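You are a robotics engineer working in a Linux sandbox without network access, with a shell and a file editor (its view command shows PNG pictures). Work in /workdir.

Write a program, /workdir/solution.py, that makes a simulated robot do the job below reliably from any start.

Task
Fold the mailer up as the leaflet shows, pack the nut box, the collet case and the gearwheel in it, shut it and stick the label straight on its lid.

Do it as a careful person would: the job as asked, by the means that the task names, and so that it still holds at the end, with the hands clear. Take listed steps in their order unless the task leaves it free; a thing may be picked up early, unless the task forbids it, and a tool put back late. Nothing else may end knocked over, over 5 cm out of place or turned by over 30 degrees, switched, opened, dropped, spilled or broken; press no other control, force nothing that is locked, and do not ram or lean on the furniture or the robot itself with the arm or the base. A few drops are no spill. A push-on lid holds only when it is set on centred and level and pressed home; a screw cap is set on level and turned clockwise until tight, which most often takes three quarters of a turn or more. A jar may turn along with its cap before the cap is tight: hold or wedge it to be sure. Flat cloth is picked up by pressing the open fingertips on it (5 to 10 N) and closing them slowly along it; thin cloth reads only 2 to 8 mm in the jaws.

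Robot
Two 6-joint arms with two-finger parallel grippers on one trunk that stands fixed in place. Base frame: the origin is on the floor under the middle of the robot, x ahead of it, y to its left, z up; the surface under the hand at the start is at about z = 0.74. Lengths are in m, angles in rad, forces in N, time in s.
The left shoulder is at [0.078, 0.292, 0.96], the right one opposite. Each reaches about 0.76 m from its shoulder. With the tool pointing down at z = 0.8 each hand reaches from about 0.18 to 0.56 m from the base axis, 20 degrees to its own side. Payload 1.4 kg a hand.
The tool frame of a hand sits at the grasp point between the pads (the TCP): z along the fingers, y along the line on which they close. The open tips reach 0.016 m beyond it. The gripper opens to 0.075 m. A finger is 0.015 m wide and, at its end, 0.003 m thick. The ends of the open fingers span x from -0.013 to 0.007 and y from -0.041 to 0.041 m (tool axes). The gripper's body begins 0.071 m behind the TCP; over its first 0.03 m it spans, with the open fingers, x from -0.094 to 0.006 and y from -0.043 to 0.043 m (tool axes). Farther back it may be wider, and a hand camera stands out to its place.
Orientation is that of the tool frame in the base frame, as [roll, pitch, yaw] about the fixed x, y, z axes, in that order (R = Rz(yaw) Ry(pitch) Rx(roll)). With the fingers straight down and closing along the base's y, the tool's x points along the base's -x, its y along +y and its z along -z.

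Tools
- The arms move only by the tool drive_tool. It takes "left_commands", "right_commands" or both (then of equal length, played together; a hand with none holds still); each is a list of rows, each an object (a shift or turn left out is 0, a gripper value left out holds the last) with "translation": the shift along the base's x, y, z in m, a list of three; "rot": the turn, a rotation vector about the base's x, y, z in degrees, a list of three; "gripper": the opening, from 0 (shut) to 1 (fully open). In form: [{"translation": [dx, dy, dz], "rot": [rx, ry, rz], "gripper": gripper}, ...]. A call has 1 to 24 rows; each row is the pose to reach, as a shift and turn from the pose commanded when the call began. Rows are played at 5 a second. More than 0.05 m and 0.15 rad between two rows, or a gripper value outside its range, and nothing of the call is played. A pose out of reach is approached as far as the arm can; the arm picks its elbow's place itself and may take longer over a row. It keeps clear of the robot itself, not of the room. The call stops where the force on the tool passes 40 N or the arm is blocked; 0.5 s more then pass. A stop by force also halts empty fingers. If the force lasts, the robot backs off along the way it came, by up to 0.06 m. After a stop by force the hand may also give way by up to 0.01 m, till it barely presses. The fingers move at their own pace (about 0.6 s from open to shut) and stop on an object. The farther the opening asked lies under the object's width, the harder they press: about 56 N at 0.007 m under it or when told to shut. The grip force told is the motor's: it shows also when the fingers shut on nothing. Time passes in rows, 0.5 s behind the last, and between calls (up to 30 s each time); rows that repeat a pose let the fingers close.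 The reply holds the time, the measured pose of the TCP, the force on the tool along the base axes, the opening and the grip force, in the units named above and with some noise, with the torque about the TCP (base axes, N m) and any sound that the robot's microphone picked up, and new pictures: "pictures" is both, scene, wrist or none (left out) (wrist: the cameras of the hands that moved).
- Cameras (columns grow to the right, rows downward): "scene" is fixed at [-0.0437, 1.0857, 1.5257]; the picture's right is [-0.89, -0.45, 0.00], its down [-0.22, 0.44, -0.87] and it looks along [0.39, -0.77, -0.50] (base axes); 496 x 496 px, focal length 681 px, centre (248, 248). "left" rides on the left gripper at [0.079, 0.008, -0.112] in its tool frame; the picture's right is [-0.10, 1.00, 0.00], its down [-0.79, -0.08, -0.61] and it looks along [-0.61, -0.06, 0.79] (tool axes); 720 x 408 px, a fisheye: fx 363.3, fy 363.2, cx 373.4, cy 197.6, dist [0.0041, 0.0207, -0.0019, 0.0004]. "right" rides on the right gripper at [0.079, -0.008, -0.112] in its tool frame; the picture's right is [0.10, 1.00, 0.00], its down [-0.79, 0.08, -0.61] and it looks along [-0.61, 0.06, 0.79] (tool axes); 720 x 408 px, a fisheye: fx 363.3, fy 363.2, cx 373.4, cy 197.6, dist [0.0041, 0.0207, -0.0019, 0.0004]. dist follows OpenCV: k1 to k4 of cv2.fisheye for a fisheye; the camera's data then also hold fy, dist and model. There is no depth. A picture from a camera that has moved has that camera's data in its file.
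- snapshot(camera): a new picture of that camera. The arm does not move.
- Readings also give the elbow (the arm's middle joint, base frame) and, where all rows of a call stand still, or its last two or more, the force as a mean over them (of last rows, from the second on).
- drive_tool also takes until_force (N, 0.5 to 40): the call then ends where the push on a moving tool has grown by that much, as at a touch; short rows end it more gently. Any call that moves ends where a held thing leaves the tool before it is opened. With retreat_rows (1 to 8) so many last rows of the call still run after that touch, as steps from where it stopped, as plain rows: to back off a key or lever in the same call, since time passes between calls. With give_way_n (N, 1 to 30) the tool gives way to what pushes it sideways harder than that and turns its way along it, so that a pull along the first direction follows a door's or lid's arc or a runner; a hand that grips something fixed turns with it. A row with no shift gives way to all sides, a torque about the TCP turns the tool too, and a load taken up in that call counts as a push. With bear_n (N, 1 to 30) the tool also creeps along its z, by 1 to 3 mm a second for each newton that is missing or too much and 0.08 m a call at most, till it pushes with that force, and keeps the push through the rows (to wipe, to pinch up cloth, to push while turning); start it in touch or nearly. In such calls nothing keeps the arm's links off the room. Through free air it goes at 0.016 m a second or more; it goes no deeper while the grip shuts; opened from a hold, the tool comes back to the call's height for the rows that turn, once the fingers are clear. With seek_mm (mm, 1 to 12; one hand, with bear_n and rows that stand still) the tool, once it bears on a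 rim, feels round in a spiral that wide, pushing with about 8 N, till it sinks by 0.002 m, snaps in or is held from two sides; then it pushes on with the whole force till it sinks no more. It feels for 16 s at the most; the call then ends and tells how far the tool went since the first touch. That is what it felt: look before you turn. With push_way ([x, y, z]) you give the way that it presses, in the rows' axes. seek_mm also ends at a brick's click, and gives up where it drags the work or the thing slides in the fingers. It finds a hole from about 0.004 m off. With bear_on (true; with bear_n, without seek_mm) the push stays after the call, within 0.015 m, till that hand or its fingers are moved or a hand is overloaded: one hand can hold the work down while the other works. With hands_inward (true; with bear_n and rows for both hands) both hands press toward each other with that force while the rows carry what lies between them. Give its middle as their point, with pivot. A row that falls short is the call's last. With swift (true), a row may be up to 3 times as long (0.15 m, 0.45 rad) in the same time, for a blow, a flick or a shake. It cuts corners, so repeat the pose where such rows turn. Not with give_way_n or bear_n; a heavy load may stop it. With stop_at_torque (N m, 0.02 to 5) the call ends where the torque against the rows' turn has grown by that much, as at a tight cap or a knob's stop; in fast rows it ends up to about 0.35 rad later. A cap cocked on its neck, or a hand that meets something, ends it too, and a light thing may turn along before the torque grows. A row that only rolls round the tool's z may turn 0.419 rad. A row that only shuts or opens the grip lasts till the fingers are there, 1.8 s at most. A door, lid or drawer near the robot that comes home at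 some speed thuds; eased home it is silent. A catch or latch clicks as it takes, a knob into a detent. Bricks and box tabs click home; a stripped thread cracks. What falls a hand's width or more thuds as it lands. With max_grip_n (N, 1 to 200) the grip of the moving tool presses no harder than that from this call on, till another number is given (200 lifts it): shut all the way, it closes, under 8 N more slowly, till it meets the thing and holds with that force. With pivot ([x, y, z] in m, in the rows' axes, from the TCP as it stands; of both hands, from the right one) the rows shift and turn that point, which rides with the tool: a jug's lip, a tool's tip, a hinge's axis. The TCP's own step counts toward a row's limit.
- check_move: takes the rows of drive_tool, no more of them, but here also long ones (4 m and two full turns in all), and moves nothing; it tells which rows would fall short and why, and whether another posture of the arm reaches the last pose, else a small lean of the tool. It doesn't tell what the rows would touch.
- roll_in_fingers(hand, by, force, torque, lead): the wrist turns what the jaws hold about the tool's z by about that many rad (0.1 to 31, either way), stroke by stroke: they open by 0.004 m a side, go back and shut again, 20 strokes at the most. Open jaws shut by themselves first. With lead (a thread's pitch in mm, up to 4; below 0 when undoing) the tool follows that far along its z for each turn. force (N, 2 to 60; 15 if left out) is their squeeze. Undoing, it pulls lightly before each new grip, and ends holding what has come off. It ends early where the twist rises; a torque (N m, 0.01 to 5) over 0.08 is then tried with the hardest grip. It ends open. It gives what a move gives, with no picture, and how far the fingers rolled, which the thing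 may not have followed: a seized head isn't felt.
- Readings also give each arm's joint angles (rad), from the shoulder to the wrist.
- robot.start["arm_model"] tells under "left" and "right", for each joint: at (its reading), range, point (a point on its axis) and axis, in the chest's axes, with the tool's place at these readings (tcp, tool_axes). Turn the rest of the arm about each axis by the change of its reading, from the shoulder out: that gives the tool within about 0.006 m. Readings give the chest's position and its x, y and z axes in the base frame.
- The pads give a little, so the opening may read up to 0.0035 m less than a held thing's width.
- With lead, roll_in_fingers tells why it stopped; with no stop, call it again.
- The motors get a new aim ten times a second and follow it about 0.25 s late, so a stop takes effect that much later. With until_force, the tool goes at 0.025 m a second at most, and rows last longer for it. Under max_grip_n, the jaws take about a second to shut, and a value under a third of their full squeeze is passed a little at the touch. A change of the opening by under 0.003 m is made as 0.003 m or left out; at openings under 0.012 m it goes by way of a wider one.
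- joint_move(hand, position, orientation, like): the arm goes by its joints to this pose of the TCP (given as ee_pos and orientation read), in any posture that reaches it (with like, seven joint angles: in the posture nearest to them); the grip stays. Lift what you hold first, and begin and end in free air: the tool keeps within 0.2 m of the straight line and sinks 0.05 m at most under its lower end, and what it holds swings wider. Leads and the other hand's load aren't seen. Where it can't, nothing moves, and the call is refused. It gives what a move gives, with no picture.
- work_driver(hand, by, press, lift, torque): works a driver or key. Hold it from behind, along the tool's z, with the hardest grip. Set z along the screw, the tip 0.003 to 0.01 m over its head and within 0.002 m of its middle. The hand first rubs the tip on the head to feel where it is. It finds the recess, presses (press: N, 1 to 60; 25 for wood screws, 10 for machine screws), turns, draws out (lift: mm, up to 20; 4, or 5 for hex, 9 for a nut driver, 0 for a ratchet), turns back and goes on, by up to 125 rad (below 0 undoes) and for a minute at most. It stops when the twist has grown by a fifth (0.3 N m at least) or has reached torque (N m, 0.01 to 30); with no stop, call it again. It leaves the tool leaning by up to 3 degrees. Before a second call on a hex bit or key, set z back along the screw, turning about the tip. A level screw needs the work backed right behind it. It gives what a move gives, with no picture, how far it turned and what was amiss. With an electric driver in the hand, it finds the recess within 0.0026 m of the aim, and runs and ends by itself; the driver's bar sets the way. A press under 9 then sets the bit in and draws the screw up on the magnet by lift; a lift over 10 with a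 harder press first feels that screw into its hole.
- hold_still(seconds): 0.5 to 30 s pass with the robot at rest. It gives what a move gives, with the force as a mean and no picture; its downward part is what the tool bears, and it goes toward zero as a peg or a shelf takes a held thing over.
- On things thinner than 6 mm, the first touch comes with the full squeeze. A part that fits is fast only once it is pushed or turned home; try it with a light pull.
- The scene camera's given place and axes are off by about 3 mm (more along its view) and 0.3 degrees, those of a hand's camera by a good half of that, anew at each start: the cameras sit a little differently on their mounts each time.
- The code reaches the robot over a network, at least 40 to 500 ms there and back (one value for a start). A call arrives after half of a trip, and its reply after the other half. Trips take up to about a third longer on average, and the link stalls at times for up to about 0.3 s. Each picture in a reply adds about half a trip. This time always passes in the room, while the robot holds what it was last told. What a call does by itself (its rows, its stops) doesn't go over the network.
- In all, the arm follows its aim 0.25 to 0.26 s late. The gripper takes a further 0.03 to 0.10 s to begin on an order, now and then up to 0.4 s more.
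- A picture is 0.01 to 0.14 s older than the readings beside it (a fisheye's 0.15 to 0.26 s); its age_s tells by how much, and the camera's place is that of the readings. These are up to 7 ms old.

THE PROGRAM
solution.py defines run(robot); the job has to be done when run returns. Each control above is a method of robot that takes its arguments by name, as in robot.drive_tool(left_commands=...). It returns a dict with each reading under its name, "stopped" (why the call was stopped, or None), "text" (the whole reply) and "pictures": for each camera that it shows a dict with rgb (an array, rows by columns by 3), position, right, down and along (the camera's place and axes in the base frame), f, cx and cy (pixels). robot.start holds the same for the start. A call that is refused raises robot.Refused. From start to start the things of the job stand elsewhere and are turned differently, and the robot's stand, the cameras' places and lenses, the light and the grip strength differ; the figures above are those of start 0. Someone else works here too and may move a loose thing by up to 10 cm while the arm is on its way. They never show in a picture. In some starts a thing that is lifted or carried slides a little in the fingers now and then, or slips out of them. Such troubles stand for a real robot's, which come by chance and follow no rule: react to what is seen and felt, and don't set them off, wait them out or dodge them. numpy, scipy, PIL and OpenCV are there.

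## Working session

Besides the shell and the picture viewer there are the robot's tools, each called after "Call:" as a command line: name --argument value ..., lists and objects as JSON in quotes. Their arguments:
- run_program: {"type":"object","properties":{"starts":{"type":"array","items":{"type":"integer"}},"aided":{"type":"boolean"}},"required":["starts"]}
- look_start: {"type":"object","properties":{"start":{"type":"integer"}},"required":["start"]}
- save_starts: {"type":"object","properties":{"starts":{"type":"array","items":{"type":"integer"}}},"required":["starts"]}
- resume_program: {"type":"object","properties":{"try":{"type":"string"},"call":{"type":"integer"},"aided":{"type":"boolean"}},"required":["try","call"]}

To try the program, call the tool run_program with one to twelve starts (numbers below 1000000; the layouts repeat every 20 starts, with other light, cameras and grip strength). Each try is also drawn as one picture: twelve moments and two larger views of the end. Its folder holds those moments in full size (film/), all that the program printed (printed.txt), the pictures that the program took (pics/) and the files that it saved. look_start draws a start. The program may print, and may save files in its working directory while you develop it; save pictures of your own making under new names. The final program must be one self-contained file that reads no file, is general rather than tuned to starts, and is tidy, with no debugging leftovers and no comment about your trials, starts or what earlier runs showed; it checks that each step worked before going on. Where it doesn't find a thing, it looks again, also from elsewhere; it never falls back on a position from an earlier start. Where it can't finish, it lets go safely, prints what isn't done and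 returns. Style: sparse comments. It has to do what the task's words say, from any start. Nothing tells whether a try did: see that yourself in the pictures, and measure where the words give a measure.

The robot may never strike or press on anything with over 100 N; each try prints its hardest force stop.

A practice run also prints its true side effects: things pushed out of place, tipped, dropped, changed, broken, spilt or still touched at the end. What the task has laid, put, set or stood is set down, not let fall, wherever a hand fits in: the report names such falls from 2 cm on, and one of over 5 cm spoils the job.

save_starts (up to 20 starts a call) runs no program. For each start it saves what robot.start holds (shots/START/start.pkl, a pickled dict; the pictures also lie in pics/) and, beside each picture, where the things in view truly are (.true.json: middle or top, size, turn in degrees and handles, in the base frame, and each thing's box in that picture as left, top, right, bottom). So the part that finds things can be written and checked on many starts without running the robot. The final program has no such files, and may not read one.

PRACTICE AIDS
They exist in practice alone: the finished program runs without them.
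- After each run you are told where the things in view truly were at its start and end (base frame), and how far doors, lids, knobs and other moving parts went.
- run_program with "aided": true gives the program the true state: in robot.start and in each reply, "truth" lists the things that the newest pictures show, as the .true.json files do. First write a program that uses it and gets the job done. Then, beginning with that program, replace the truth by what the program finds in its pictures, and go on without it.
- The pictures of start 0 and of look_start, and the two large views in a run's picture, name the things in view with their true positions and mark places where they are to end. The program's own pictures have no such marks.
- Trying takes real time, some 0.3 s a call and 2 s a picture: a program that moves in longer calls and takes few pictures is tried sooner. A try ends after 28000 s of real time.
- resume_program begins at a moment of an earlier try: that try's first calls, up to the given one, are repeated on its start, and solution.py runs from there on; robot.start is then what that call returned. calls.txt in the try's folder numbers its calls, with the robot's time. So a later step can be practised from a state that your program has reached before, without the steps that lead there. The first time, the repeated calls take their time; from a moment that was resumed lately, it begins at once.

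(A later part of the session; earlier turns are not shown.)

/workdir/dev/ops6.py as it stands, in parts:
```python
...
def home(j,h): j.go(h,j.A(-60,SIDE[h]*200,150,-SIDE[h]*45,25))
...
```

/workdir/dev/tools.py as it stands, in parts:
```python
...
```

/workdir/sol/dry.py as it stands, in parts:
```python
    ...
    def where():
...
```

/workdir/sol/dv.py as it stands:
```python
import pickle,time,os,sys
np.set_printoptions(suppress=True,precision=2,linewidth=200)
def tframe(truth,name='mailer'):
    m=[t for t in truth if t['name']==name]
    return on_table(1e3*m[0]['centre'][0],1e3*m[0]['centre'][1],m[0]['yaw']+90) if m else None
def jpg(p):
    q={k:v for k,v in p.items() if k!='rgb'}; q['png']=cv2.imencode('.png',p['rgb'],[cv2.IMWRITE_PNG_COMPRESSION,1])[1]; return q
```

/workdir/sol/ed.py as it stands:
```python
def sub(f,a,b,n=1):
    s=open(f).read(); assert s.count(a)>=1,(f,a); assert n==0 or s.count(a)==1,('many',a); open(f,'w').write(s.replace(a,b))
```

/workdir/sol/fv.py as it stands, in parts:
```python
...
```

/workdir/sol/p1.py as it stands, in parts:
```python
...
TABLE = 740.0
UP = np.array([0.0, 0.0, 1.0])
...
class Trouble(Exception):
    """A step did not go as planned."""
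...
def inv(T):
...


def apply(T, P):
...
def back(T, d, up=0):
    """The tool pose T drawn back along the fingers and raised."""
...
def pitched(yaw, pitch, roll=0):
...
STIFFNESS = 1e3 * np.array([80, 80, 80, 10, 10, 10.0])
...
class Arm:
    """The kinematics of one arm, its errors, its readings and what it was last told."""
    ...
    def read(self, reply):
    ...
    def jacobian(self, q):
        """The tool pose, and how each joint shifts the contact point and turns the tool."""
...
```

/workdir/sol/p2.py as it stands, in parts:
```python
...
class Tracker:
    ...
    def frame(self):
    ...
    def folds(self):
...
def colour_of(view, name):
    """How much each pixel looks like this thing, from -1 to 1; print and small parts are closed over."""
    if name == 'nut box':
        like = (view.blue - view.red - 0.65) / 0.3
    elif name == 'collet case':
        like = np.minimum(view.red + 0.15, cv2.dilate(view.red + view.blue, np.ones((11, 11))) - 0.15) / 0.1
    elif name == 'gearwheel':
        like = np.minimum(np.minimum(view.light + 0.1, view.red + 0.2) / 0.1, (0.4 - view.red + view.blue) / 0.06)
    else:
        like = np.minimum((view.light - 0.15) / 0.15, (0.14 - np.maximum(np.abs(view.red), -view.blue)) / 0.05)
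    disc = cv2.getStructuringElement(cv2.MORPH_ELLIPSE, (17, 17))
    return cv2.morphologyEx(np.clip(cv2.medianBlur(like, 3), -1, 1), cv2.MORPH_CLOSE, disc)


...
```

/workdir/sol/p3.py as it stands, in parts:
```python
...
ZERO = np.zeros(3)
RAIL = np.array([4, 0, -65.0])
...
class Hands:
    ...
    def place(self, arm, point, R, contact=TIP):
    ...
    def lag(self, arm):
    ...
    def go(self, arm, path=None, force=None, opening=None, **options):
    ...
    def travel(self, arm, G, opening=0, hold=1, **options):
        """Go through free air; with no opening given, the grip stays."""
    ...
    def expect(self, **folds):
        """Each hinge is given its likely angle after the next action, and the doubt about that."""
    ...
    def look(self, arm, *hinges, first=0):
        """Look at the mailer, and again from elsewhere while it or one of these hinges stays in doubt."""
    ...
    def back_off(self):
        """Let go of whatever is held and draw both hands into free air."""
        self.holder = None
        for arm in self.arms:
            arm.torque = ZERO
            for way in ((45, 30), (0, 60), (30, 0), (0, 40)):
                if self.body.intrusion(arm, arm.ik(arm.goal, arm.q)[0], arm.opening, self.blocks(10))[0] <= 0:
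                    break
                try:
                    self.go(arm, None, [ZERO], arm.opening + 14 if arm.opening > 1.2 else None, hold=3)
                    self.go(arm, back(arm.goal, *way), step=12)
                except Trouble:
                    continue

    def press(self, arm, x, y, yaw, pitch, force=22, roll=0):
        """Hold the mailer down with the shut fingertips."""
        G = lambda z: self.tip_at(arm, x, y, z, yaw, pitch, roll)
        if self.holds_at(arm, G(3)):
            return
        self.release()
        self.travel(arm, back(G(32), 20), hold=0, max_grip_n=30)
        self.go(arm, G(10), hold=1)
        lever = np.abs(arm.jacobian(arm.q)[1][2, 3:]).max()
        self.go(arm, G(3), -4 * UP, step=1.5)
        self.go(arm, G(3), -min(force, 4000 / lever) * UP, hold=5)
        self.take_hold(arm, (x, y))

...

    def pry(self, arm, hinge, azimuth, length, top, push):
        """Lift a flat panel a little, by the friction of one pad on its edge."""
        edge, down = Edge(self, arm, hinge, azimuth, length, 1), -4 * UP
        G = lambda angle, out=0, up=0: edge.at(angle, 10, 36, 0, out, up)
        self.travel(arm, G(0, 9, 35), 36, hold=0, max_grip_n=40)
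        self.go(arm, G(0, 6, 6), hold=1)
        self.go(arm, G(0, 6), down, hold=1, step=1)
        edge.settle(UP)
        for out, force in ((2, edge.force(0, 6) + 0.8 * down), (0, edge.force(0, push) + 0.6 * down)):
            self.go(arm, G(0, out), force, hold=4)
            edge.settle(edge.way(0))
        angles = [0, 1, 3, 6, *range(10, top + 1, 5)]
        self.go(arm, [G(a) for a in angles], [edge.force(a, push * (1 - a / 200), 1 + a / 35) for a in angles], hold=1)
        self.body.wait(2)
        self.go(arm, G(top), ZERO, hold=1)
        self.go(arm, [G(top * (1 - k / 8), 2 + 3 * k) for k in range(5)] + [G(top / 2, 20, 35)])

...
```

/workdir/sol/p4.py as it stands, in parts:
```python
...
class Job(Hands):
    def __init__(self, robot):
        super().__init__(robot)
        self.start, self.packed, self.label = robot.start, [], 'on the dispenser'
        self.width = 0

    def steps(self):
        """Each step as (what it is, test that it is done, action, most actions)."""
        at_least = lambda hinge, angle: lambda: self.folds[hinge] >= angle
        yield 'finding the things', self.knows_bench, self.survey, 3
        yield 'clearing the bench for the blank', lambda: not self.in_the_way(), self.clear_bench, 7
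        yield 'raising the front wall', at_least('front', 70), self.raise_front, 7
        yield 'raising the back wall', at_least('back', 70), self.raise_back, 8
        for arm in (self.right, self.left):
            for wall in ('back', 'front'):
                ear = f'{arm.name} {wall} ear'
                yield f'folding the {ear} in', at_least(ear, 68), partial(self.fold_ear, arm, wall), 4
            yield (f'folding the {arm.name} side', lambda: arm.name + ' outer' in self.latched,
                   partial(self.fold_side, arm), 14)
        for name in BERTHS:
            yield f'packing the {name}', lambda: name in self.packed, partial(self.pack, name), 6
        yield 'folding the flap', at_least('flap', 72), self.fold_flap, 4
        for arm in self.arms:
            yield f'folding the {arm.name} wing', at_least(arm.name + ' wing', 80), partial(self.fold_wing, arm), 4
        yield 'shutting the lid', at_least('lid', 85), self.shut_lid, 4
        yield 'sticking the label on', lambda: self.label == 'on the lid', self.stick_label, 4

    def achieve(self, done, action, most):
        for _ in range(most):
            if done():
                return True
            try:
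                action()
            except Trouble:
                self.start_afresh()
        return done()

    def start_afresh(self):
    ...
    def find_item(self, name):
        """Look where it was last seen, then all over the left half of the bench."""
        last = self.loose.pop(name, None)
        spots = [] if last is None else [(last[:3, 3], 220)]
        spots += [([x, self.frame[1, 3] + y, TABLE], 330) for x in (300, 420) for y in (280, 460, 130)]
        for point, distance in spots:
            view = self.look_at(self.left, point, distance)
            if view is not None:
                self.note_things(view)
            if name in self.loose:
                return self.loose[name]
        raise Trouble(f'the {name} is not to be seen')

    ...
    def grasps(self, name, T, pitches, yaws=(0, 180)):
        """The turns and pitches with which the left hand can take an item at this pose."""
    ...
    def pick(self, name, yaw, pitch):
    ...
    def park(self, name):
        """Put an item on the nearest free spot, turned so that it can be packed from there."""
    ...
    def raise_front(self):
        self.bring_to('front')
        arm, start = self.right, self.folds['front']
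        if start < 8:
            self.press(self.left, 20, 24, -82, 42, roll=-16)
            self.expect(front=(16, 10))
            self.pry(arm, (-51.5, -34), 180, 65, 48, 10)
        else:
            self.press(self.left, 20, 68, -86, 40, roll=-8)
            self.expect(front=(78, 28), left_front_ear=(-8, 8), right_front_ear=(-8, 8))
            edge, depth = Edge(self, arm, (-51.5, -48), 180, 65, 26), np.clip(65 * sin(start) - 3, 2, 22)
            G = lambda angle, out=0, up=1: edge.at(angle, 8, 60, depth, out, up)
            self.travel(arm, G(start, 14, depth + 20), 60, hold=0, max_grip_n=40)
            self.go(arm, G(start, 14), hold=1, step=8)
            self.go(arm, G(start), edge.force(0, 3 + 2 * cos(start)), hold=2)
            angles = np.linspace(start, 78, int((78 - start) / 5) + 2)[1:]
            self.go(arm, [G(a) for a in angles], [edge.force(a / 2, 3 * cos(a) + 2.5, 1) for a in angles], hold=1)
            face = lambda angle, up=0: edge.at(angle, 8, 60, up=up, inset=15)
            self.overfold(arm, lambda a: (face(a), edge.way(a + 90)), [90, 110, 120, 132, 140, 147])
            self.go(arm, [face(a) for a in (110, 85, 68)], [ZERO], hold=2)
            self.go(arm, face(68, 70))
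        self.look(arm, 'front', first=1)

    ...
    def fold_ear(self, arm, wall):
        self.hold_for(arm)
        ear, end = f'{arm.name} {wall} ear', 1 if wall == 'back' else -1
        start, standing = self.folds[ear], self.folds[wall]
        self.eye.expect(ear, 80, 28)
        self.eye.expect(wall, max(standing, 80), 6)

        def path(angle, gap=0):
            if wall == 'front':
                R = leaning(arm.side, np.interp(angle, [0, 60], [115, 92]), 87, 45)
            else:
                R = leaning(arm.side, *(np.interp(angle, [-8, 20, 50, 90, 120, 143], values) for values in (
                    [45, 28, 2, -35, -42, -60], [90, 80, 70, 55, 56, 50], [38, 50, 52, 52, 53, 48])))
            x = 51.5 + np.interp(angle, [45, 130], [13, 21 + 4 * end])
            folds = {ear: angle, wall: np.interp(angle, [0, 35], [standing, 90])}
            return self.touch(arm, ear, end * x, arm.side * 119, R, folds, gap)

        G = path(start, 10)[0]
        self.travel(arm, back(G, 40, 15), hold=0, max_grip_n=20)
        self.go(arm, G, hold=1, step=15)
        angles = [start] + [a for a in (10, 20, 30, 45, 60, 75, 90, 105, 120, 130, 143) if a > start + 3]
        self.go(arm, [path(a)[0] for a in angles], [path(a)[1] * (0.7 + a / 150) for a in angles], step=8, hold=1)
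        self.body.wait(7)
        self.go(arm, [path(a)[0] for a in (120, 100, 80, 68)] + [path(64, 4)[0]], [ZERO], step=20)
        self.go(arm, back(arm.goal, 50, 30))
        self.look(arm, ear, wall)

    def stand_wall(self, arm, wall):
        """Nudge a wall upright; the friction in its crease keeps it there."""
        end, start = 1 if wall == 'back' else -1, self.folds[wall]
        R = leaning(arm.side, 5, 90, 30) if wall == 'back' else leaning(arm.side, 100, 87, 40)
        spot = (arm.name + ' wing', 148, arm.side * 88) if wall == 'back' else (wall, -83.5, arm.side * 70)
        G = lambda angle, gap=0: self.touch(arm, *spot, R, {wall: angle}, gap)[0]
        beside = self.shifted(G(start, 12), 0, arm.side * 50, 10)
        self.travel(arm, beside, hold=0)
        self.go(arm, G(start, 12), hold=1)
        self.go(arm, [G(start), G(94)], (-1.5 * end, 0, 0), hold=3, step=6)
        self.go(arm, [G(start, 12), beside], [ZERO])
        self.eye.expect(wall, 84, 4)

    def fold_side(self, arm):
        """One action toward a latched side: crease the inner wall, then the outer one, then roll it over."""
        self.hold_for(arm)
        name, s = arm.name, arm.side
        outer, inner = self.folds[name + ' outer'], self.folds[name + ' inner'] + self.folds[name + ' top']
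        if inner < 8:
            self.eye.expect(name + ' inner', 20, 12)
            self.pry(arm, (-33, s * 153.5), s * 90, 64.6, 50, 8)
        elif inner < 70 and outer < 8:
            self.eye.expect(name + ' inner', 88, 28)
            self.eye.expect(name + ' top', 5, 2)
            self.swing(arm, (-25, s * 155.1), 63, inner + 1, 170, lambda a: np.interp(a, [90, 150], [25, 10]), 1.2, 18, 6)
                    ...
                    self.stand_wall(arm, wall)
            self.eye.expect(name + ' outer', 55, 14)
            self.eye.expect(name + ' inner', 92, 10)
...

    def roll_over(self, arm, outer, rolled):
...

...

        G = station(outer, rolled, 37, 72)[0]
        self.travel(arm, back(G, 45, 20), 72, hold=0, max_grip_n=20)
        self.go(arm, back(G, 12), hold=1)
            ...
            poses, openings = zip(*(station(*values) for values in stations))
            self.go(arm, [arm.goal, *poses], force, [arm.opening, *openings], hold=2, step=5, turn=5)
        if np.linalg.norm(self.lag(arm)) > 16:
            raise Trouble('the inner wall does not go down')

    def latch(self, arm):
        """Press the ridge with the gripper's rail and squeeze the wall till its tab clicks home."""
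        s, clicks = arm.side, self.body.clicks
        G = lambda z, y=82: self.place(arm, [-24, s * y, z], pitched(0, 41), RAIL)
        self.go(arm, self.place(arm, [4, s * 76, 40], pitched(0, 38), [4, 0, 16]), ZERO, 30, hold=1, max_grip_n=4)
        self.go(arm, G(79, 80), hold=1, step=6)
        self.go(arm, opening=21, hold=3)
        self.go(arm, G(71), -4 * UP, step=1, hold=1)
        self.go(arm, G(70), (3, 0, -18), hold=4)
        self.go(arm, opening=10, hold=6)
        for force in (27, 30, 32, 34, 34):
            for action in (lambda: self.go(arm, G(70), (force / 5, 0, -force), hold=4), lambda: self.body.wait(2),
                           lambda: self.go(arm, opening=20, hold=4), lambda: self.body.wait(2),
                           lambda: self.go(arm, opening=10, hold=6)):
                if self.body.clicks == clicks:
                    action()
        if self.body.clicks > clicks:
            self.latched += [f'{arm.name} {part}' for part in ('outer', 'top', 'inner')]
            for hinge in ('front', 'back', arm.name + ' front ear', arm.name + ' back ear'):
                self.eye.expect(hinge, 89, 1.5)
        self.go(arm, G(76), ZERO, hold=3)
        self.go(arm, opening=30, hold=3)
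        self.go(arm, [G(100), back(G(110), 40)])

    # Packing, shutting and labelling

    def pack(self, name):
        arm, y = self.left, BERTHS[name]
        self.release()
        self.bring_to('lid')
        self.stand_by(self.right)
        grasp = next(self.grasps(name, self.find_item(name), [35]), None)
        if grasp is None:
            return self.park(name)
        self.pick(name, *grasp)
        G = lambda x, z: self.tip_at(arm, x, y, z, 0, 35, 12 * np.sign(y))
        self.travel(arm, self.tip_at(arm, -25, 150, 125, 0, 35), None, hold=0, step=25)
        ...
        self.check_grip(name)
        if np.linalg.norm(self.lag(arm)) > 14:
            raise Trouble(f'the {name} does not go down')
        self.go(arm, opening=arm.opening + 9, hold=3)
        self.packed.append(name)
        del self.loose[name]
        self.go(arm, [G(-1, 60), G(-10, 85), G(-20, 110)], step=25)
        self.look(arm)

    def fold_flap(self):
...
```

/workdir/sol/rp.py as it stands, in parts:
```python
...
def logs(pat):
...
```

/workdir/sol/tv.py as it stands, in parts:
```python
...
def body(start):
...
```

```bash
cd /workdir/sol; export OMP_NUM_THREADS=1 OPENBLAS_NUM_THREADS=1; python3 - <<'E'
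from ed import sub
s=open('p4.py').read()
a=s.index("    def latch(self, arm):"); b=s.index("    # Packing, shutting")
s=s[:a]+'''    def latch(self, arm):
        """Press the ridge with the gripper's rail, the wall just enclosed by the fingers, till its tab clicks home."""
        s, clicks = arm.side, self.body.clicks
        G = lambda z, y=82, pitch=42: self.place(arm, [-24, s * y, z], pitched(0, pitch), RAIL)
        self.go(arm, self.place(arm, [4, s * 76, 40], pitched(0, 38), [4, 0, 16]), ZERO, 30, hold=1)
        self.go(arm, G(79, 80), hold=1, step=6)
        self.go(arm, G(71), -4 * UP, 21, step=1, hold=1)
        if arm.opening > 30:
            raise Trouble('the wall is not between the fingers')
        for opening, forces in ((10.7, (22, 26, 30, 33)), (11.5, (27, 31, 34, 34))):
            self.go(arm, G(70), (2, 0, -13), 18, hold=4, max_grip_n=200)
            self.go(arm, opening=opening, hold=5)
            for force in forces:
                self.go(arm, G(70), (force / 5, 0, -force), hold=4)
                self.go(arm, [G(70, pitch=46), G(70)], hold=2, turn=0.7)  # rocking frees the pads' friction
                if self.body.clicks > clicks:
                    break
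            else:
                continue
            self.latched += [f'{arm.name} {part}' for part in ('outer', 'top', 'inner')]
            for hinge in ('front', 'back', arm.name + ' front ear', arm.name + ' back ear'):
                self.eye.expect(hinge, 89, 1.5)
            self.go(arm, opening=15, hold=5)
            break
        self.go(arm, G(76), ZERO, hold=3)
        self.go(arm, opening=30, hold=3, max_grip_n=20)
        self.go(arm, [G(100), back(G(110), 40)])

'''+s[b:]
open('p4.py','w').write(s)
sub('p4.py',"""            self.go(arm, [arm.goal, *poses], force, [arm.opening, *openings], hold=2, step=5, turn=5)
        if np.linalg.norm(self.lag(arm)) > 16:
            raise Trouble('the inner wall does not go down')
""","""            self.go(arm, [arm.goal, *poses], force, [arm.opening, *openings], hold=2, step=5, turn=5)
            if np.linalg.norm(self.lag(arm)) > 18 or arm.opening > openings[-1] + 9:
                raise Trouble('the inner wall does not go down')
""")
sub('p4.py',"self.travel(arm, back(G, 45, 20), 72, hold=0, max_grip_n=20)","self.travel(arm, back(G, 45, 20), 72, hold=0, max_grip_n=14)")
sub('p4.py',"""        if inner < 8:
            self.eye.expect(name + ' inner', 20, 12)""","""        slanting = [wall for wall in ('back', 'front') if self.folds[wall] < (80 if inner < 8 else 70)]
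        if slanting and self.nudges < 2 + self.failures:
            self.nudges += 1
            for wall in slanting:
                self.stand_wall(arm, wall)
        elif inner < 8:
            self.eye.expect(name + ' inner', 20, 12)""")
sub('p4.py',"""            for wall in ('back', 'front'):
                if self.folds[wall] < 83:
                    self.stand_wall(arm, wall)
            self.eye.expect(name + ' outer', 55, 14)""","""            self.eye.expect(name + ' outer', 55, 14)""")
sub('p4.py',"        self.eye.expect(wall, 84, 4)\n","        self.eye.expect(wall, 82, 8)\n")
sub('p4.py',"self.eye.expect(wall, max(standing, 80), 6)","self.eye.expect(wall, standing, 1 if self.latched else 9)")
sub('p4.py',"        self.width = 0\n","        self.width = self.nudges = self.failures = 0\n")
sub('p4.py',"""            except Trouble:
                self.start_afresh()
        return done()""","""            except Trouble:
                self.failures += 1
                self.start_afresh()
        return done()""")
sub('p4.py',"""    def achieve(self, done, action, most):
""","""    def achieve(self, done, action, most):
        self.failures = 0
""")
sub('p4.py',"self.pry(arm, (-51.5, -34), 180, 65, 48, 10)","self.pry(arm, (-51.5, -34), 180, 65, 52, 10, 1.7)")
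sub('p3.py',"def pry(self, arm, hinge, azimuth, length, top, push):","def pry(self, arm, hinge, azimuth, length, top, push, lift=1):")
sub('p3.py',"push * (1 - a / 200), 1 + a / 35)","push * (1 - a / 200), lift + a / 35)")
sub('p3.py',"""        lever = np.abs(arm.jacobian(arm.q)[1][2, 3:]).max()
        self.go(arm, G(3), -4 * UP, step=1.5)
        self.go(arm, G(3), -min(force, 4000 / lever) * UP, hold=5)""","""        levers = arm.jacobian(arm.q)[1][2]
        force = min(force, 4000 / np.abs(levers[3:]).max(), 135 / (levers ** 2 / STIFFNESS).sum())
        self.go(arm, G(3), -4 * UP, step=1.5)
        self.go(arm, G(3), -force * UP, hold=5)""")
sub('p2.py',"    disc = cv2.getStructuringElement(cv2.MORPH_ELLIPSE, (17, 17))","    size = int(np.clip(4800 / (view.camera[2, 3] - TABLE), 17, 45)) | 1\n    disc = cv2.getStructuringElement(cv2.MORPH_ELLIPSE, (size, size))")
sub('p4.py',"""        grasp = next(self.grasps(name, self.find_item(name), [35]), None)
        if grasp is None:
            return self.park(name)
        self.pick(name, *grasp)
""","""        T = self.find_item(name)
        if (np.abs(apply(inv(self.frame), T[:3, 3])[:2]) < (45, 70)).all():
            return self.count_packed(name)
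        grasp = next(self.grasps(name, T, [35]), None)
        if grasp is None:
            return self.park(name)
        self.pick(name, *grasp)
""")
sub('p4.py',"""        if np.linalg.norm(self.lag(arm)) > 14:
            raise Trouble(f'the {name} does not go down')
        self.go(arm, opening=arm.opening + 9, hold=3)
        self.packed.append(name)
        del self.loose[name]
        self.go(arm, [G(-1, 60), G(-10, 85), G(-20, 110)], step=25)
        self.look(arm)
""","""        if self.lag(arm)[2] < -26:
            raise Trouble(f'the {name} does not go down')
        self.go(arm, opening=arm.opening + 9, hold=3)
        self.count_packed(name)
        self.go(arm, [G(-1, 60), G(-10, 85), G(-20, 110)], step=25)
        self.look(arm)

    def count_packed(self, name):
        self.packed.append(name)
        del self.loose[name]
""")
sub('p4.py',"""        spots += [([x, self.frame[1, 3] + y, TABLE], 330) for x in (300, 420) for y in (280, 460, 130)]
""","""        spots += [([x, self.frame[1, 3] + y, TABLE], 330) for x in (300, 420) for y in (280, 460, 130)]
        spots += [(self.frame[:3, 3], 260)]
""")
E
python3 fv.py 107_9:518:col; python3 - <<'E'
from rp import *
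for name,L in logs('105_start2'):
    A=Arm('left',L['start'])
    for n in(73,107,145):
        a=[c for c in L['calls'] if c['n']==n][0]['arms']['l']; A.contact=a['contact']; l=A.jacobian(a['q'])[1][2]; print(22*(l**2/STIFFNESS).sum())
E
```

```text
107_9:518:col (1,-2,179)
127.81274324526973
114.49679451640048
146.94421037890393
```

```bash
cd /workdir/sol; export OMP_NUM_THREADS=1 OPENBLAS_NUM_THREADS=1; python3 - <<'E'
from ed import sub
sub('p3.py',"135 / (levers","122 / (levers")
sub('p4.py',"(80 if inner < 8 else 70)]","(80 if inner < 8 or self.failures else 68)]")
sub('p4.py',"""        self.go(arm, [G(100), back(G(110), 40)])

""","""        self.go(arm, [G(100), back(G(110), 40)])
        if self.body.clicks == clicks:
            raise Trouble('the tab does not click home')

""")
E
cat dry.py | head -50; timeout 500 python3 dry.py 7 2>&1 | tail -12
```

```text
import sys,json,pickle,inspect,time,traceback
exec(''.join(open(f'/workdir/sol/p{i}.py').read() for i in(1,2,3,4))+open('/workdir/sol/dv.py').read())
import os; ONLY=os.environ.get('ONLY','')
C={}; exec(open('/workdir/dev/tools.py').read(),C); Cvx=C['Cvx']; _box=C['_box']
def m(T): T=T.copy(); T[:3,3]/=1e3; return T
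LOCAL={}
def cloud(T,op):
    k=round(op/5)*5
    if k not in LOCAL: P=C['cloud'](C['pieces'](np.eye(4),k/1e3)); LOCAL[k]=P[::2]
    return apply(m(T),LOCAL[k])
def dry(s,verbose=False):
    st=pickle.load(open(f'/workdir/shots/{s}/start.pkl','rb'))
    TR={t['name']:t for c in('scene','left','right') for t in json.load(open(f'/workdir/shots/{s}/pics/000_{c}.true.json'))['things']}
    class R: start=st; Refused=KeyError
    job=Job(R); b=job.body; lx,ly=TR['label']['centre'][:2]
    world={n:on_table(*1e3*np.array(TR[n]['centre'][:2]),TR[n]['yaw']) for n in ITEMS}; S=dict(t=0,carry=None,calls=0,peeled=False); worst={}
    env=[e for e in C['envs'](lx,ly) if e.name!='table']+[Cvx('wall',_box((1e3*lx+180,1e3*lx+400),(-900,900),(0,1600)),1)]
    def where():
        names=[]; f=sys._getframe()
        while f.f_code.co_name!='dry': names.append(f.f_code.co_name); f=f.f_back
        keep=[n for n in names[::-1] if n not in('achieve','go','move','play','note','where','command_for','<lambda>','both','call','follow','overfold')]
        return '.'.join(keep[:1]+keep[1:][-2:])
    def note(key,v,lim):
        if v<lim:
            k=(where(),key); worst[k]=min(worst.get(k,99),v)
    real=Arm.command_for; rec=[]
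    def command_for(arm,G,q,f):
        try: c,q=real(arm,G,q,f)
        except Trouble: q,miss=arm.ik(G,q); c=G; note(arm.name[0]+' REACH',-miss,0)
        rec.append((arm,arm.fk(q),c,q,G)); return c,q
    def play(rows,options):
        S['t']+=0.2*len(rows)+0.8*math.ceil(len(rows)/24); S['calls']+=math.ceil(len(rows)/24); last={}; lastc={}
        for a in rows[-1]:
            o=rows[-1][a][1]
            if o is not None:
                w=where(); was=a.opening; a.opening=o
                if o==0 and 'pinch' in w: a.opening=2.5
                if o==0 and w.endswith('pick'):
                    S['carry']=n=min(world,key=lambda n:gap(world[n],a.goal)[0]); S['grip']=inv(a.goal)@world.pop(n); a.opening=jaws(n,sys._getframe(3).f_locals['yaw'])[0]-1
                elif S['carry'] and a.side>0 and o>was:
                    T=a.goal@S['grip']; 
                    if 'park' in w: S['parks']=S.get('parks','')+w[0]
                    if 'park' in w: world[S['carry']]=on_table(*T[:2,3],heading(T))
                    S['carry']=None
        for a,G,c,q,G0 in rec:
            if a in last and max(gap(lastc[a],c))<3: continue
            last[a]=G; P=cloud(G,a.opening); n=a.name[0]
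            for e in env:
                if e.name=='slab': note(n+' slab',1e3*e.d(cloud(c,a.opening)).min(),3)
                elif not(e.name=='label' and 'stick_label' in where()): note(n+' '+e.name,1e3*e.d(P).min(),12)
  TROUBLE the tab does not click home ['fold_side', 'latch']
7 cc lx 0.46 calls 297 t 567; clear_bench.park l leaflet 7:11
fold_side.latch r dev4 7:-6
fold_side.pry r label 7:9
fold_side.swing r label 7:10
raise_back.lift_back r disp 7:8
raise_back.lift_back.pinch r disp 7:9
raise_back.pry r disp 7:11
raise_front.pry r CMD 7:9
```

```bash
cd /workdir/sol; export OMP_NUM_THREADS=1 OPENBLAS_NUM_THREADS=1; sed -n 50,200p dry.py | grep -n "click\|stand_wall\|def look\|def see\|folds"
```

```text
18:        if 'latch' in where(): b.clicks+=1
27:    def see(view,flat=False):
29:        for h in HINGES: job.eye.expect(h,90 if h in job.latched else job.eye.folds[h],1)
30:        if job.eye.folds['lid']==80: job.eye.expect('lid',90,1)
31:        job.frame,job.folds=job.eye.frame,job.eye.folds; return True
```

```bash
cd /workdir/sol; export OMP_NUM_THREADS=1 OPENBLAS_NUM_THREADS=1; python3 - <<'E'
from ed import sub
sub('dry.py',"        for a in rows[-1]:\n","        if 'latch' in where(): b.clicks+=1\n        for a in rows[-1]:\n")
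E
timeout 500 python3 dry.py 7 2>&1 | tail -22; ./mk TMAX=2500 FIX=15
```

```text
  TROUBLE the tab does not click home ['fold_side', 'latch']
7 cc lx 0.46 calls 297 t 567; clear_bench.park l leaflet 7:11
fold_side.latch r dev4 7:-6
fold_side.pry r label 7:9
fold_side.swing r label 7:10
raise_back.lift_back r disp 7:8
raise_back.lift_back.pinch r disp 7:9
raise_back.pry r disp 7:11
raise_front.pry r CMD 7:9
Traceback (most recent call last):
  File "<stdin>", line 2, in <module>
  File "/workdir/sol/ed.py", line 2, in sub
    s=open(f).read(); assert s.count(a)>=1,(f,a); assert n==0 or s.count(a)==1,('many',a); open(f,'w').write(s.replace(a,b))
                                                         ^^^^^^^^^^^^^^^^^^^^^
AssertionError: ('many', '        for a in rows[-1]:\n')
```

```bash
cd /workdir/sol; export OMP_NUM_THREADS=1 OPENBLAS_NUM_THREADS=1; python3 - <<'E'
from ed import sub
sub('dry.py',"last={}; lastc={}\n","last={}; lastc={}; b.clicks+='latch' in where()\n")
E
timeout 500 python3 dry.py 7 2>&1 | tail -22; ./mk TMAX=2500 FIX=15
```

```text
7 cc lx 0.46 calls 642 t 1770; clear_bench.park l leaflet 7:11
fold_ear.hold_for r dev2 7:-7
fold_side.pry r label 7:9
fold_side.swing r label 7:10
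raise_back.lift_back r disp 7:8
raise_back.lift_back.pinch r disp 7:9
raise_back.pry r disp 7:11
raise_front.pry r CMD 7:9
shut_lid l CMD 7:9
shut_lid r CMD 7:11
```

Call:
run_program --starts '[0,1,2,5,6,7,10,12,13,16,17,18]' --aided true

```text
start 0: the program ran to its end; ended at 1403 s after 547 calls; force stops 1, the hardest at 46 N; side effects: none; picture: runs/109_start0/film.png
truly, at the start (base frame, m): mailer middle [0.42, -0.067, 0.741], turned -92.0 degrees; nut box middle [0.379, 0.254, 0.748], turned 179.0 degrees; mailer inside top [0.424, -0.067, 0.743], turned -92.0 degrees; collet case middle [0.407, 0.375, 0.748], turned -47.0 degrees; gearwheel middle [0.479, 0.252, 0.748], turned -157.0 degrees; label middle [0.61, -0.28, 0.806], turned -90.0 degrees; mailer front wall middle [0.337, -0.064, 0.741], turned to 0.0 degrees (shut 90.0, open 0.0); mailer right front ear middle [0.334, -0.166, 0.741], turned to -0.0 degrees (shut 90.0, open 0.0); mailer right outer wall middle [0.416, -0.183, 0.741], turned to -0.0 degrees (shut 90.0, open 0.0); mailer left front ear middle [0.342, 0.039, 0.741], turned to -0.0 degrees (shut 90.0, open 0.0); mailer right wall top middle [0.414, -0.218, 0.741], turned to -0.0 degrees (shut 90.0, open 0.0); mailer right inner wall middle [0.413, -0.253, 0.741], turned to -0.0 degrees (shut 90.0, open 0.0); mailer left outer wall middle [0.425, 0.049, 0.741], turned to -0.0 degrees (shut 90.0, open 0.0); mailer back wall middle [0.504, -0.07, 0.741], turned to -0.0 degrees (shut 90.0, open 0.0); mailer right back ear middle [0.499, -0.172, 0.741], turned to 0.0 degrees (shut 90.0, open 0.0); mailer left wall top middle [0.426, 0.085, 0.741], turned to -0.0 degrees (shut 90.0, open 0.0)
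truly, at the end (base frame, m): mailer middle [0.374, -0.035, 0.741], turned -92.0 degrees; nut box middle [0.379, 0.254, 0.748], turned 179.0 degrees; mailer inside top [0.378, -0.035, 0.743], turned -92.0 degrees; collet case middle [0.407, 0.375, 0.748], turned -47.0 degrees; gearwheel middle [0.479, 0.252, 0.748], turned -157.0 degrees; label middle [0.61, -0.28, 0.806], turned -90.0 degrees; mailer left lid wing middle [0.44, 0.059, 0.856], turned to 0.2 degrees (shut 90.0, open 0.0); mailer left front ear middle [0.32, 0.07, 0.772], turned to -12.8 degrees (shut 90.0, open 0.0); mailer left inner wall middle [0.382, 0.152, 0.743], turned to 0.5 degrees (shut 90.0, open 0.0); mailer left wall top middle [0.381, 0.117, 0.742], turned to 0.5 degrees (shut 90.0, open 0.0); mailer left back ear middle [0.435, 0.065, 0.772], turned to -7.5 degrees (shut 90.0, open 0.0); mailer left outer wall middle [0.379, 0.081, 0.742], turned to 0.3 degrees (shut 90.0, open 0.0); mailer tuck flap middle [0.444, -0.037, 0.934], turned to -0.3 degrees (shut 90.0, open 0.0); mailer lid middle [0.436, -0.037, 0.856], turned to -1.1 degrees (shut 90.0, open 0.0); mailer front wall middle [0.32, -0.032, 0.774], turned to 85.3 degrees (shut 90.0, open 0.0); mailer back wall middle [0.428, -0.037, 0.774], turned to 85.5 degrees (shut 90.0, open 0.0)
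truly, parts that move: mailer front wall turns from 90 (shut) to 0 (open) degrees: 0 at the start, 0 to 147.2 on the way, 85.3 at the end; mailer right front ear turns from 90 (shut) to 0 (open) degrees: -0 at the start, -28 to 136.1 on the way, 83 at the end; mailer right outer wall turns from 90 (shut) to 0 (open) degrees: -0 at the start, -0 to 92.6 on the way, 53 at the end; mailer left front ear turns from 90 (shut) to 0 (open) degrees: -0 at the start, -28 to 0.1 on the way, -12.8 at the end; mailer right wall top turns from 90 (shut) to 0 (open) degrees: -0 at the start, -0 to 61.8 on the way, 18.7 at the end; mailer right inner wall turns from 90 (shut) to 0 (open) degrees: -0 at the start, -0 to 154.5 on the way, 92.7 at the end; mailer left outer wall turns from 90 (shut) to 0 (open) degrees: -0 at the start, -0.1 to 1.5 on the way, 0.3 at the end; mailer back wall turns from 90 (shut) to 0 (open) degrees: -0 at the start, -0 to 145.6 on the way, 85.5 at the end
NOT DONE folding the right side t1402 troubles 8

start 1: the program ran to its end; ended at 2225 s after 839 calls; force stops 0; side effects: none; picture: runs/109_start1/film.png
truly, at the start (base frame, m): mailer middle [0.35, -0.121, 0.741], turned -98.0 degrees; nut box middle [0.367, 0.202, 0.748], turned -23.0 degrees; mailer inside top [0.354, -0.122, 0.743], turned -98.0 degrees; collet case middle [0.317, 0.358, 0.748], turned 49.0 degrees; gearwheel middle [0.278, 0.154, 0.748], turned -135.0 degrees; label middle [0.51, -0.33, 0.806], turned -90.0 degrees; mailer front wall middle [0.268, -0.109, 0.741], turned to 0.0 degrees (shut 90.0, open 0.0); mailer left front ear middle [0.283, -0.008, 0.741], turned to -0.0 degrees (shut 90.0, open 0.0); mailer left outer wall middle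 [0.366, -0.006, 0.741], turned to -0.0 degrees (shut 90.0, open 0.0); mailer back wall middle [0.434, -0.133, 0.741], turned to -0.0 degrees (shut 90.0, open 0.0); mailer right front ear middle [0.254, -0.211, 0.741], turned to -0.0 degrees (shut 90.0, open 0.0); mailer right outer wall middle [0.334, -0.236, 0.741], turned to -0.0 degrees (shut 90.0, open 0.0); mailer left wall top middle [0.371, 0.029, 0.741], turned to -0.0 degrees (shut 90.0, open 0.0); mailer left back ear middle [0.446, -0.031, 0.741], turned to 0.0 degrees (shut 90.0, open 0.0); mailer right back ear middle [0.418, -0.234, 0.741], turned to 0.0 degrees (shut 90.0, open 0.0); mailer right wall top middle [0.329, -0.271, 0.741], turned to -0.0 degrees (shut 90.0, open 0.0)
truly, at the end (base frame, m): mailer middle [0.405, -0.096, 0.741], turned -88.0 degrees; collet case middle [0.394, -0.14, 0.751], turned -6.0 degrees; gearwheel middle [0.405, -0.094, 0.751], turned -41.0 degrees; label middle [0.51, -0.33, 0.806], turned -90.0 degrees; mailer left lid wing middle [0.4, -0.027, 0.822], turned to 98.1 degrees (shut 90.0, open 0.0); mailer left wall top middle [0.401, -0.016, 0.807], turned to 88.0 degrees (shut 90.0, open 0.0); mailer left outer wall middle [0.401, -0.012, 0.774], turned to 89.6 degrees (shut 90.0, open 0.0); mailer tuck flap middle [0.359, -0.098, 0.854], turned to 82.7 degrees (shut 90.0, open 0.0); mailer lid middle [0.418, -0.095, 0.84], turned to 47.7 degrees (shut 90.0, open 0.0); mailer front wall middle [0.353, -0.098, 0.774], turned to 90.6 degrees (shut 90.0, open 0.0); mailer back wall middle [0.456, -0.094, 0.774], turned to 90.7 degrees (shut 90.0, open 0.0); mailer right lid wing middle [0.405, -0.165, 0.822], turned to 96.8 degrees (shut 90.0, open 0.0); mailer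 right wall top middle [0.408, -0.176, 0.807], turned to 87.3 degrees (shut 90.0, open 0.0); mailer right inner wall middle [0.408, -0.172, 0.775], turned to 92.1 degrees (shut 90.0, open 0.0); leaflet middle [0.589, 0.254, 0.873], turned -92.0 degrees; mailer right outer wall middle [0.408, -0.179, 0.774], turned to 89.6 degrees (shut 90.0, open 0.0)
truly, parts that move: mailer front wall turns from 90 (shut) to 0 (open) degrees: 0 at the start, 0 to 146.5 on the way, 90.6 at the end; mailer left front ear turns from 90 (shut) to 0 (open) degrees: -0 at the start, -27.9 to 142.2 on the way, 89.5 at the end; mailer left outer wall turns from 90 (shut) to 0 (open) degrees: -0 at the start, -0 to 90.4 on the way, 89.6 at the end; mailer back wall turns from 90 (shut) to 0 (open) degrees: -0 at the start, -0 to 143.8 on the way, 90.7 at the end; mailer right front ear turns from 90 (shut) to 0 (open) degrees: -0 at the start, -27.9 to 136.2 on the way, 89.9 at the end; mailer right outer wall turns from 90 (shut) to 0 (open) degrees: -0 at the start, -0 to 90.4 on the way, 89.6 at the end; mailer left wall top turns from 90 (shut) to 0 (open) degrees: -0 at the start, -0.1 to 90.5 on the way, 88 at the end; mailer left back ear turns from 90 (shut) to 0 (open) degrees: 0 at the start, -16.5 to 146.5 on the way, 89.4 at the end
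NOT DONE shutting the lid t2225 troubles 4

start 2: the program ran to its end; ended at 1950 s after 740 calls; force stops 0; side effects: none; picture: runs/109_start2/film.png
truly, at the start (base frame, m): mailer middle [0.296, -0.203, 0.741], turned -60.0 degrees; nut box middle [0.288, 0.187, 0.748], turned -130.0 degrees; mailer inside top [0.299, -0.201, 0.743], turned -60.0 degrees; collet case middle [0.292, 0.31, 0.748], turned -179.0 degrees; gearwheel middle [0.255, 0.098, 0.748], turned 174.0 degrees; label middle [0.46, -0.38, 0.806], turned -90.0 degrees; mailer back wall middle [0.368, -0.161, 0.741], turned to -0.0 degrees (shut 90.0, open 0.0); mailer right back ear middle [0.418, -0.25, 0.741], turned to 0.0 degrees (shut 90.0, open 0.0); mailer right outer wall middle [0.354, -0.303, 0.741], turned to -0.0 degrees (shut 90.0, open 0.0); mailer left inner wall middle [0.202, -0.042, 0.741], turned to -0.0 degrees (shut 90.0, open 0.0); mailer front wall middle [0.223, -0.245, 0.741], turned to 0.0 degrees (shut 90.0, open 0.0); mailer right wall top middle [0.372, -0.334, 0.741], turned to -0.0 degrees (shut 90.0, open 0.0); mailer lid middle [0.439, -0.119, 0.741], turned to -0.0 degrees (shut 90.0, open 0.0); mailer left back ear middle [0.315, -0.073, 0.741], turned to 0.0 degrees (shut 90.0, open 0.0); mailer left wall top middle [0.219, -0.072, 0.741], turned to -0.0 degrees (shut 90.0, open 0.0); mailer right front ear middle [0.276, -0.333, 0.741], turned to -0.0 degrees (shut 90.0, open 0.0)
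truly, at the end (base frame, m): mailer middle [0.39, -0.221, 0.741], turned -90.0 degrees; nut box middle [0.288, 0.187, 0.748], turned -130.0 degrees; mailer inside top [0.394, -0.221, 0.743], turned -90.0 degrees; collet case middle [0.292, 0.31, 0.748], turned -179.0 degrees; gearwheel middle [0.359, 0.237, 0.748], turned -176.0 degrees; label middle [0.432, -0.442, 0.743], turned 17.0 degrees; mailer left lid wing middle [0.443, -0.125, 0.856], turned to 0.6 degrees (shut 90.0, open 0.0); mailer left wall top middle [0.39, -0.14, 0.807], turned to 83.8 degrees (shut 90.0, open 0.0); mailer left outer wall middle [0.39, -0.137, 0.774], turned to 89.6 degrees (shut 90.0, open 0.0); mailer left inner wall middle [0.39, -0.144, 0.776], turned to 95.5 degrees (shut 90.0, open 0.0); mailer tuck flap middle [0.446, -0.22, 0.935], turned to -0.0 degrees (shut 90.0, open 0.0); mailer lid middle [0.444, -0.22, 0.856], turned to -0.7 degrees (shut 90.0, open 0.0); mailer front wall middle [0.339, -0.221, 0.774], turned to 90.1 degrees (shut 90.0, open 0.0); mailer back wall middle [0.442, -0.22, 0.774], turned to 89.4 degrees (shut 90.0, open 0.0); mailer right lid wing middle [0.44, -0.316, 0.856], turned to 9.3 degrees (shut 90.0, open 0.0); mailer right wall top middle [0.391, -0.301, 0.807], turned to 89.9 degrees (shut 90.0, open 0.0)
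truly, parts that move: mailer back wall turns from 90 (shut) to 0 (open) degrees: -0 at the start, -0 to 141.9 on the way, 89.4 at the end; mailer right back ear turns from 90 (shut) to 0 (open) degrees: 0 at the start, -11.8 to 141.8 on the way, 89.4 at the end; mailer right outer wall turns from 90 (shut) to 0 (open) degrees: -0 at the start, -0 to 90.4 on the way, 89.6 at the end; mailer left inner wall turns from 90 (shut) to 0 (open) degrees: -0 at the start, -0 to 154.4 on the way, 95.5 at the end; mailer front wall turns from 90 (shut) to 0 (open) degrees: 0 at the start, -0.1 to 147 on the way, 90.1 at the end; mailer right wall top turns from 90 (shut) to 0 (open) degrees: -0 at the start, -0.8 to 92 on the way, 89.9 at the end; mailer lid turns from 90 (shut) to 0 (open) degrees: -0 at the start, -2.1 to 7.8 on the way, -0.7 at the end; mailer left back ear turns from 90 (shut) to 0 (open) degrees: 0 at the start, -11.8 to 149 on the way, 89.4 at the end
NOT DONE packing the gearwheel t1950 troubles 7

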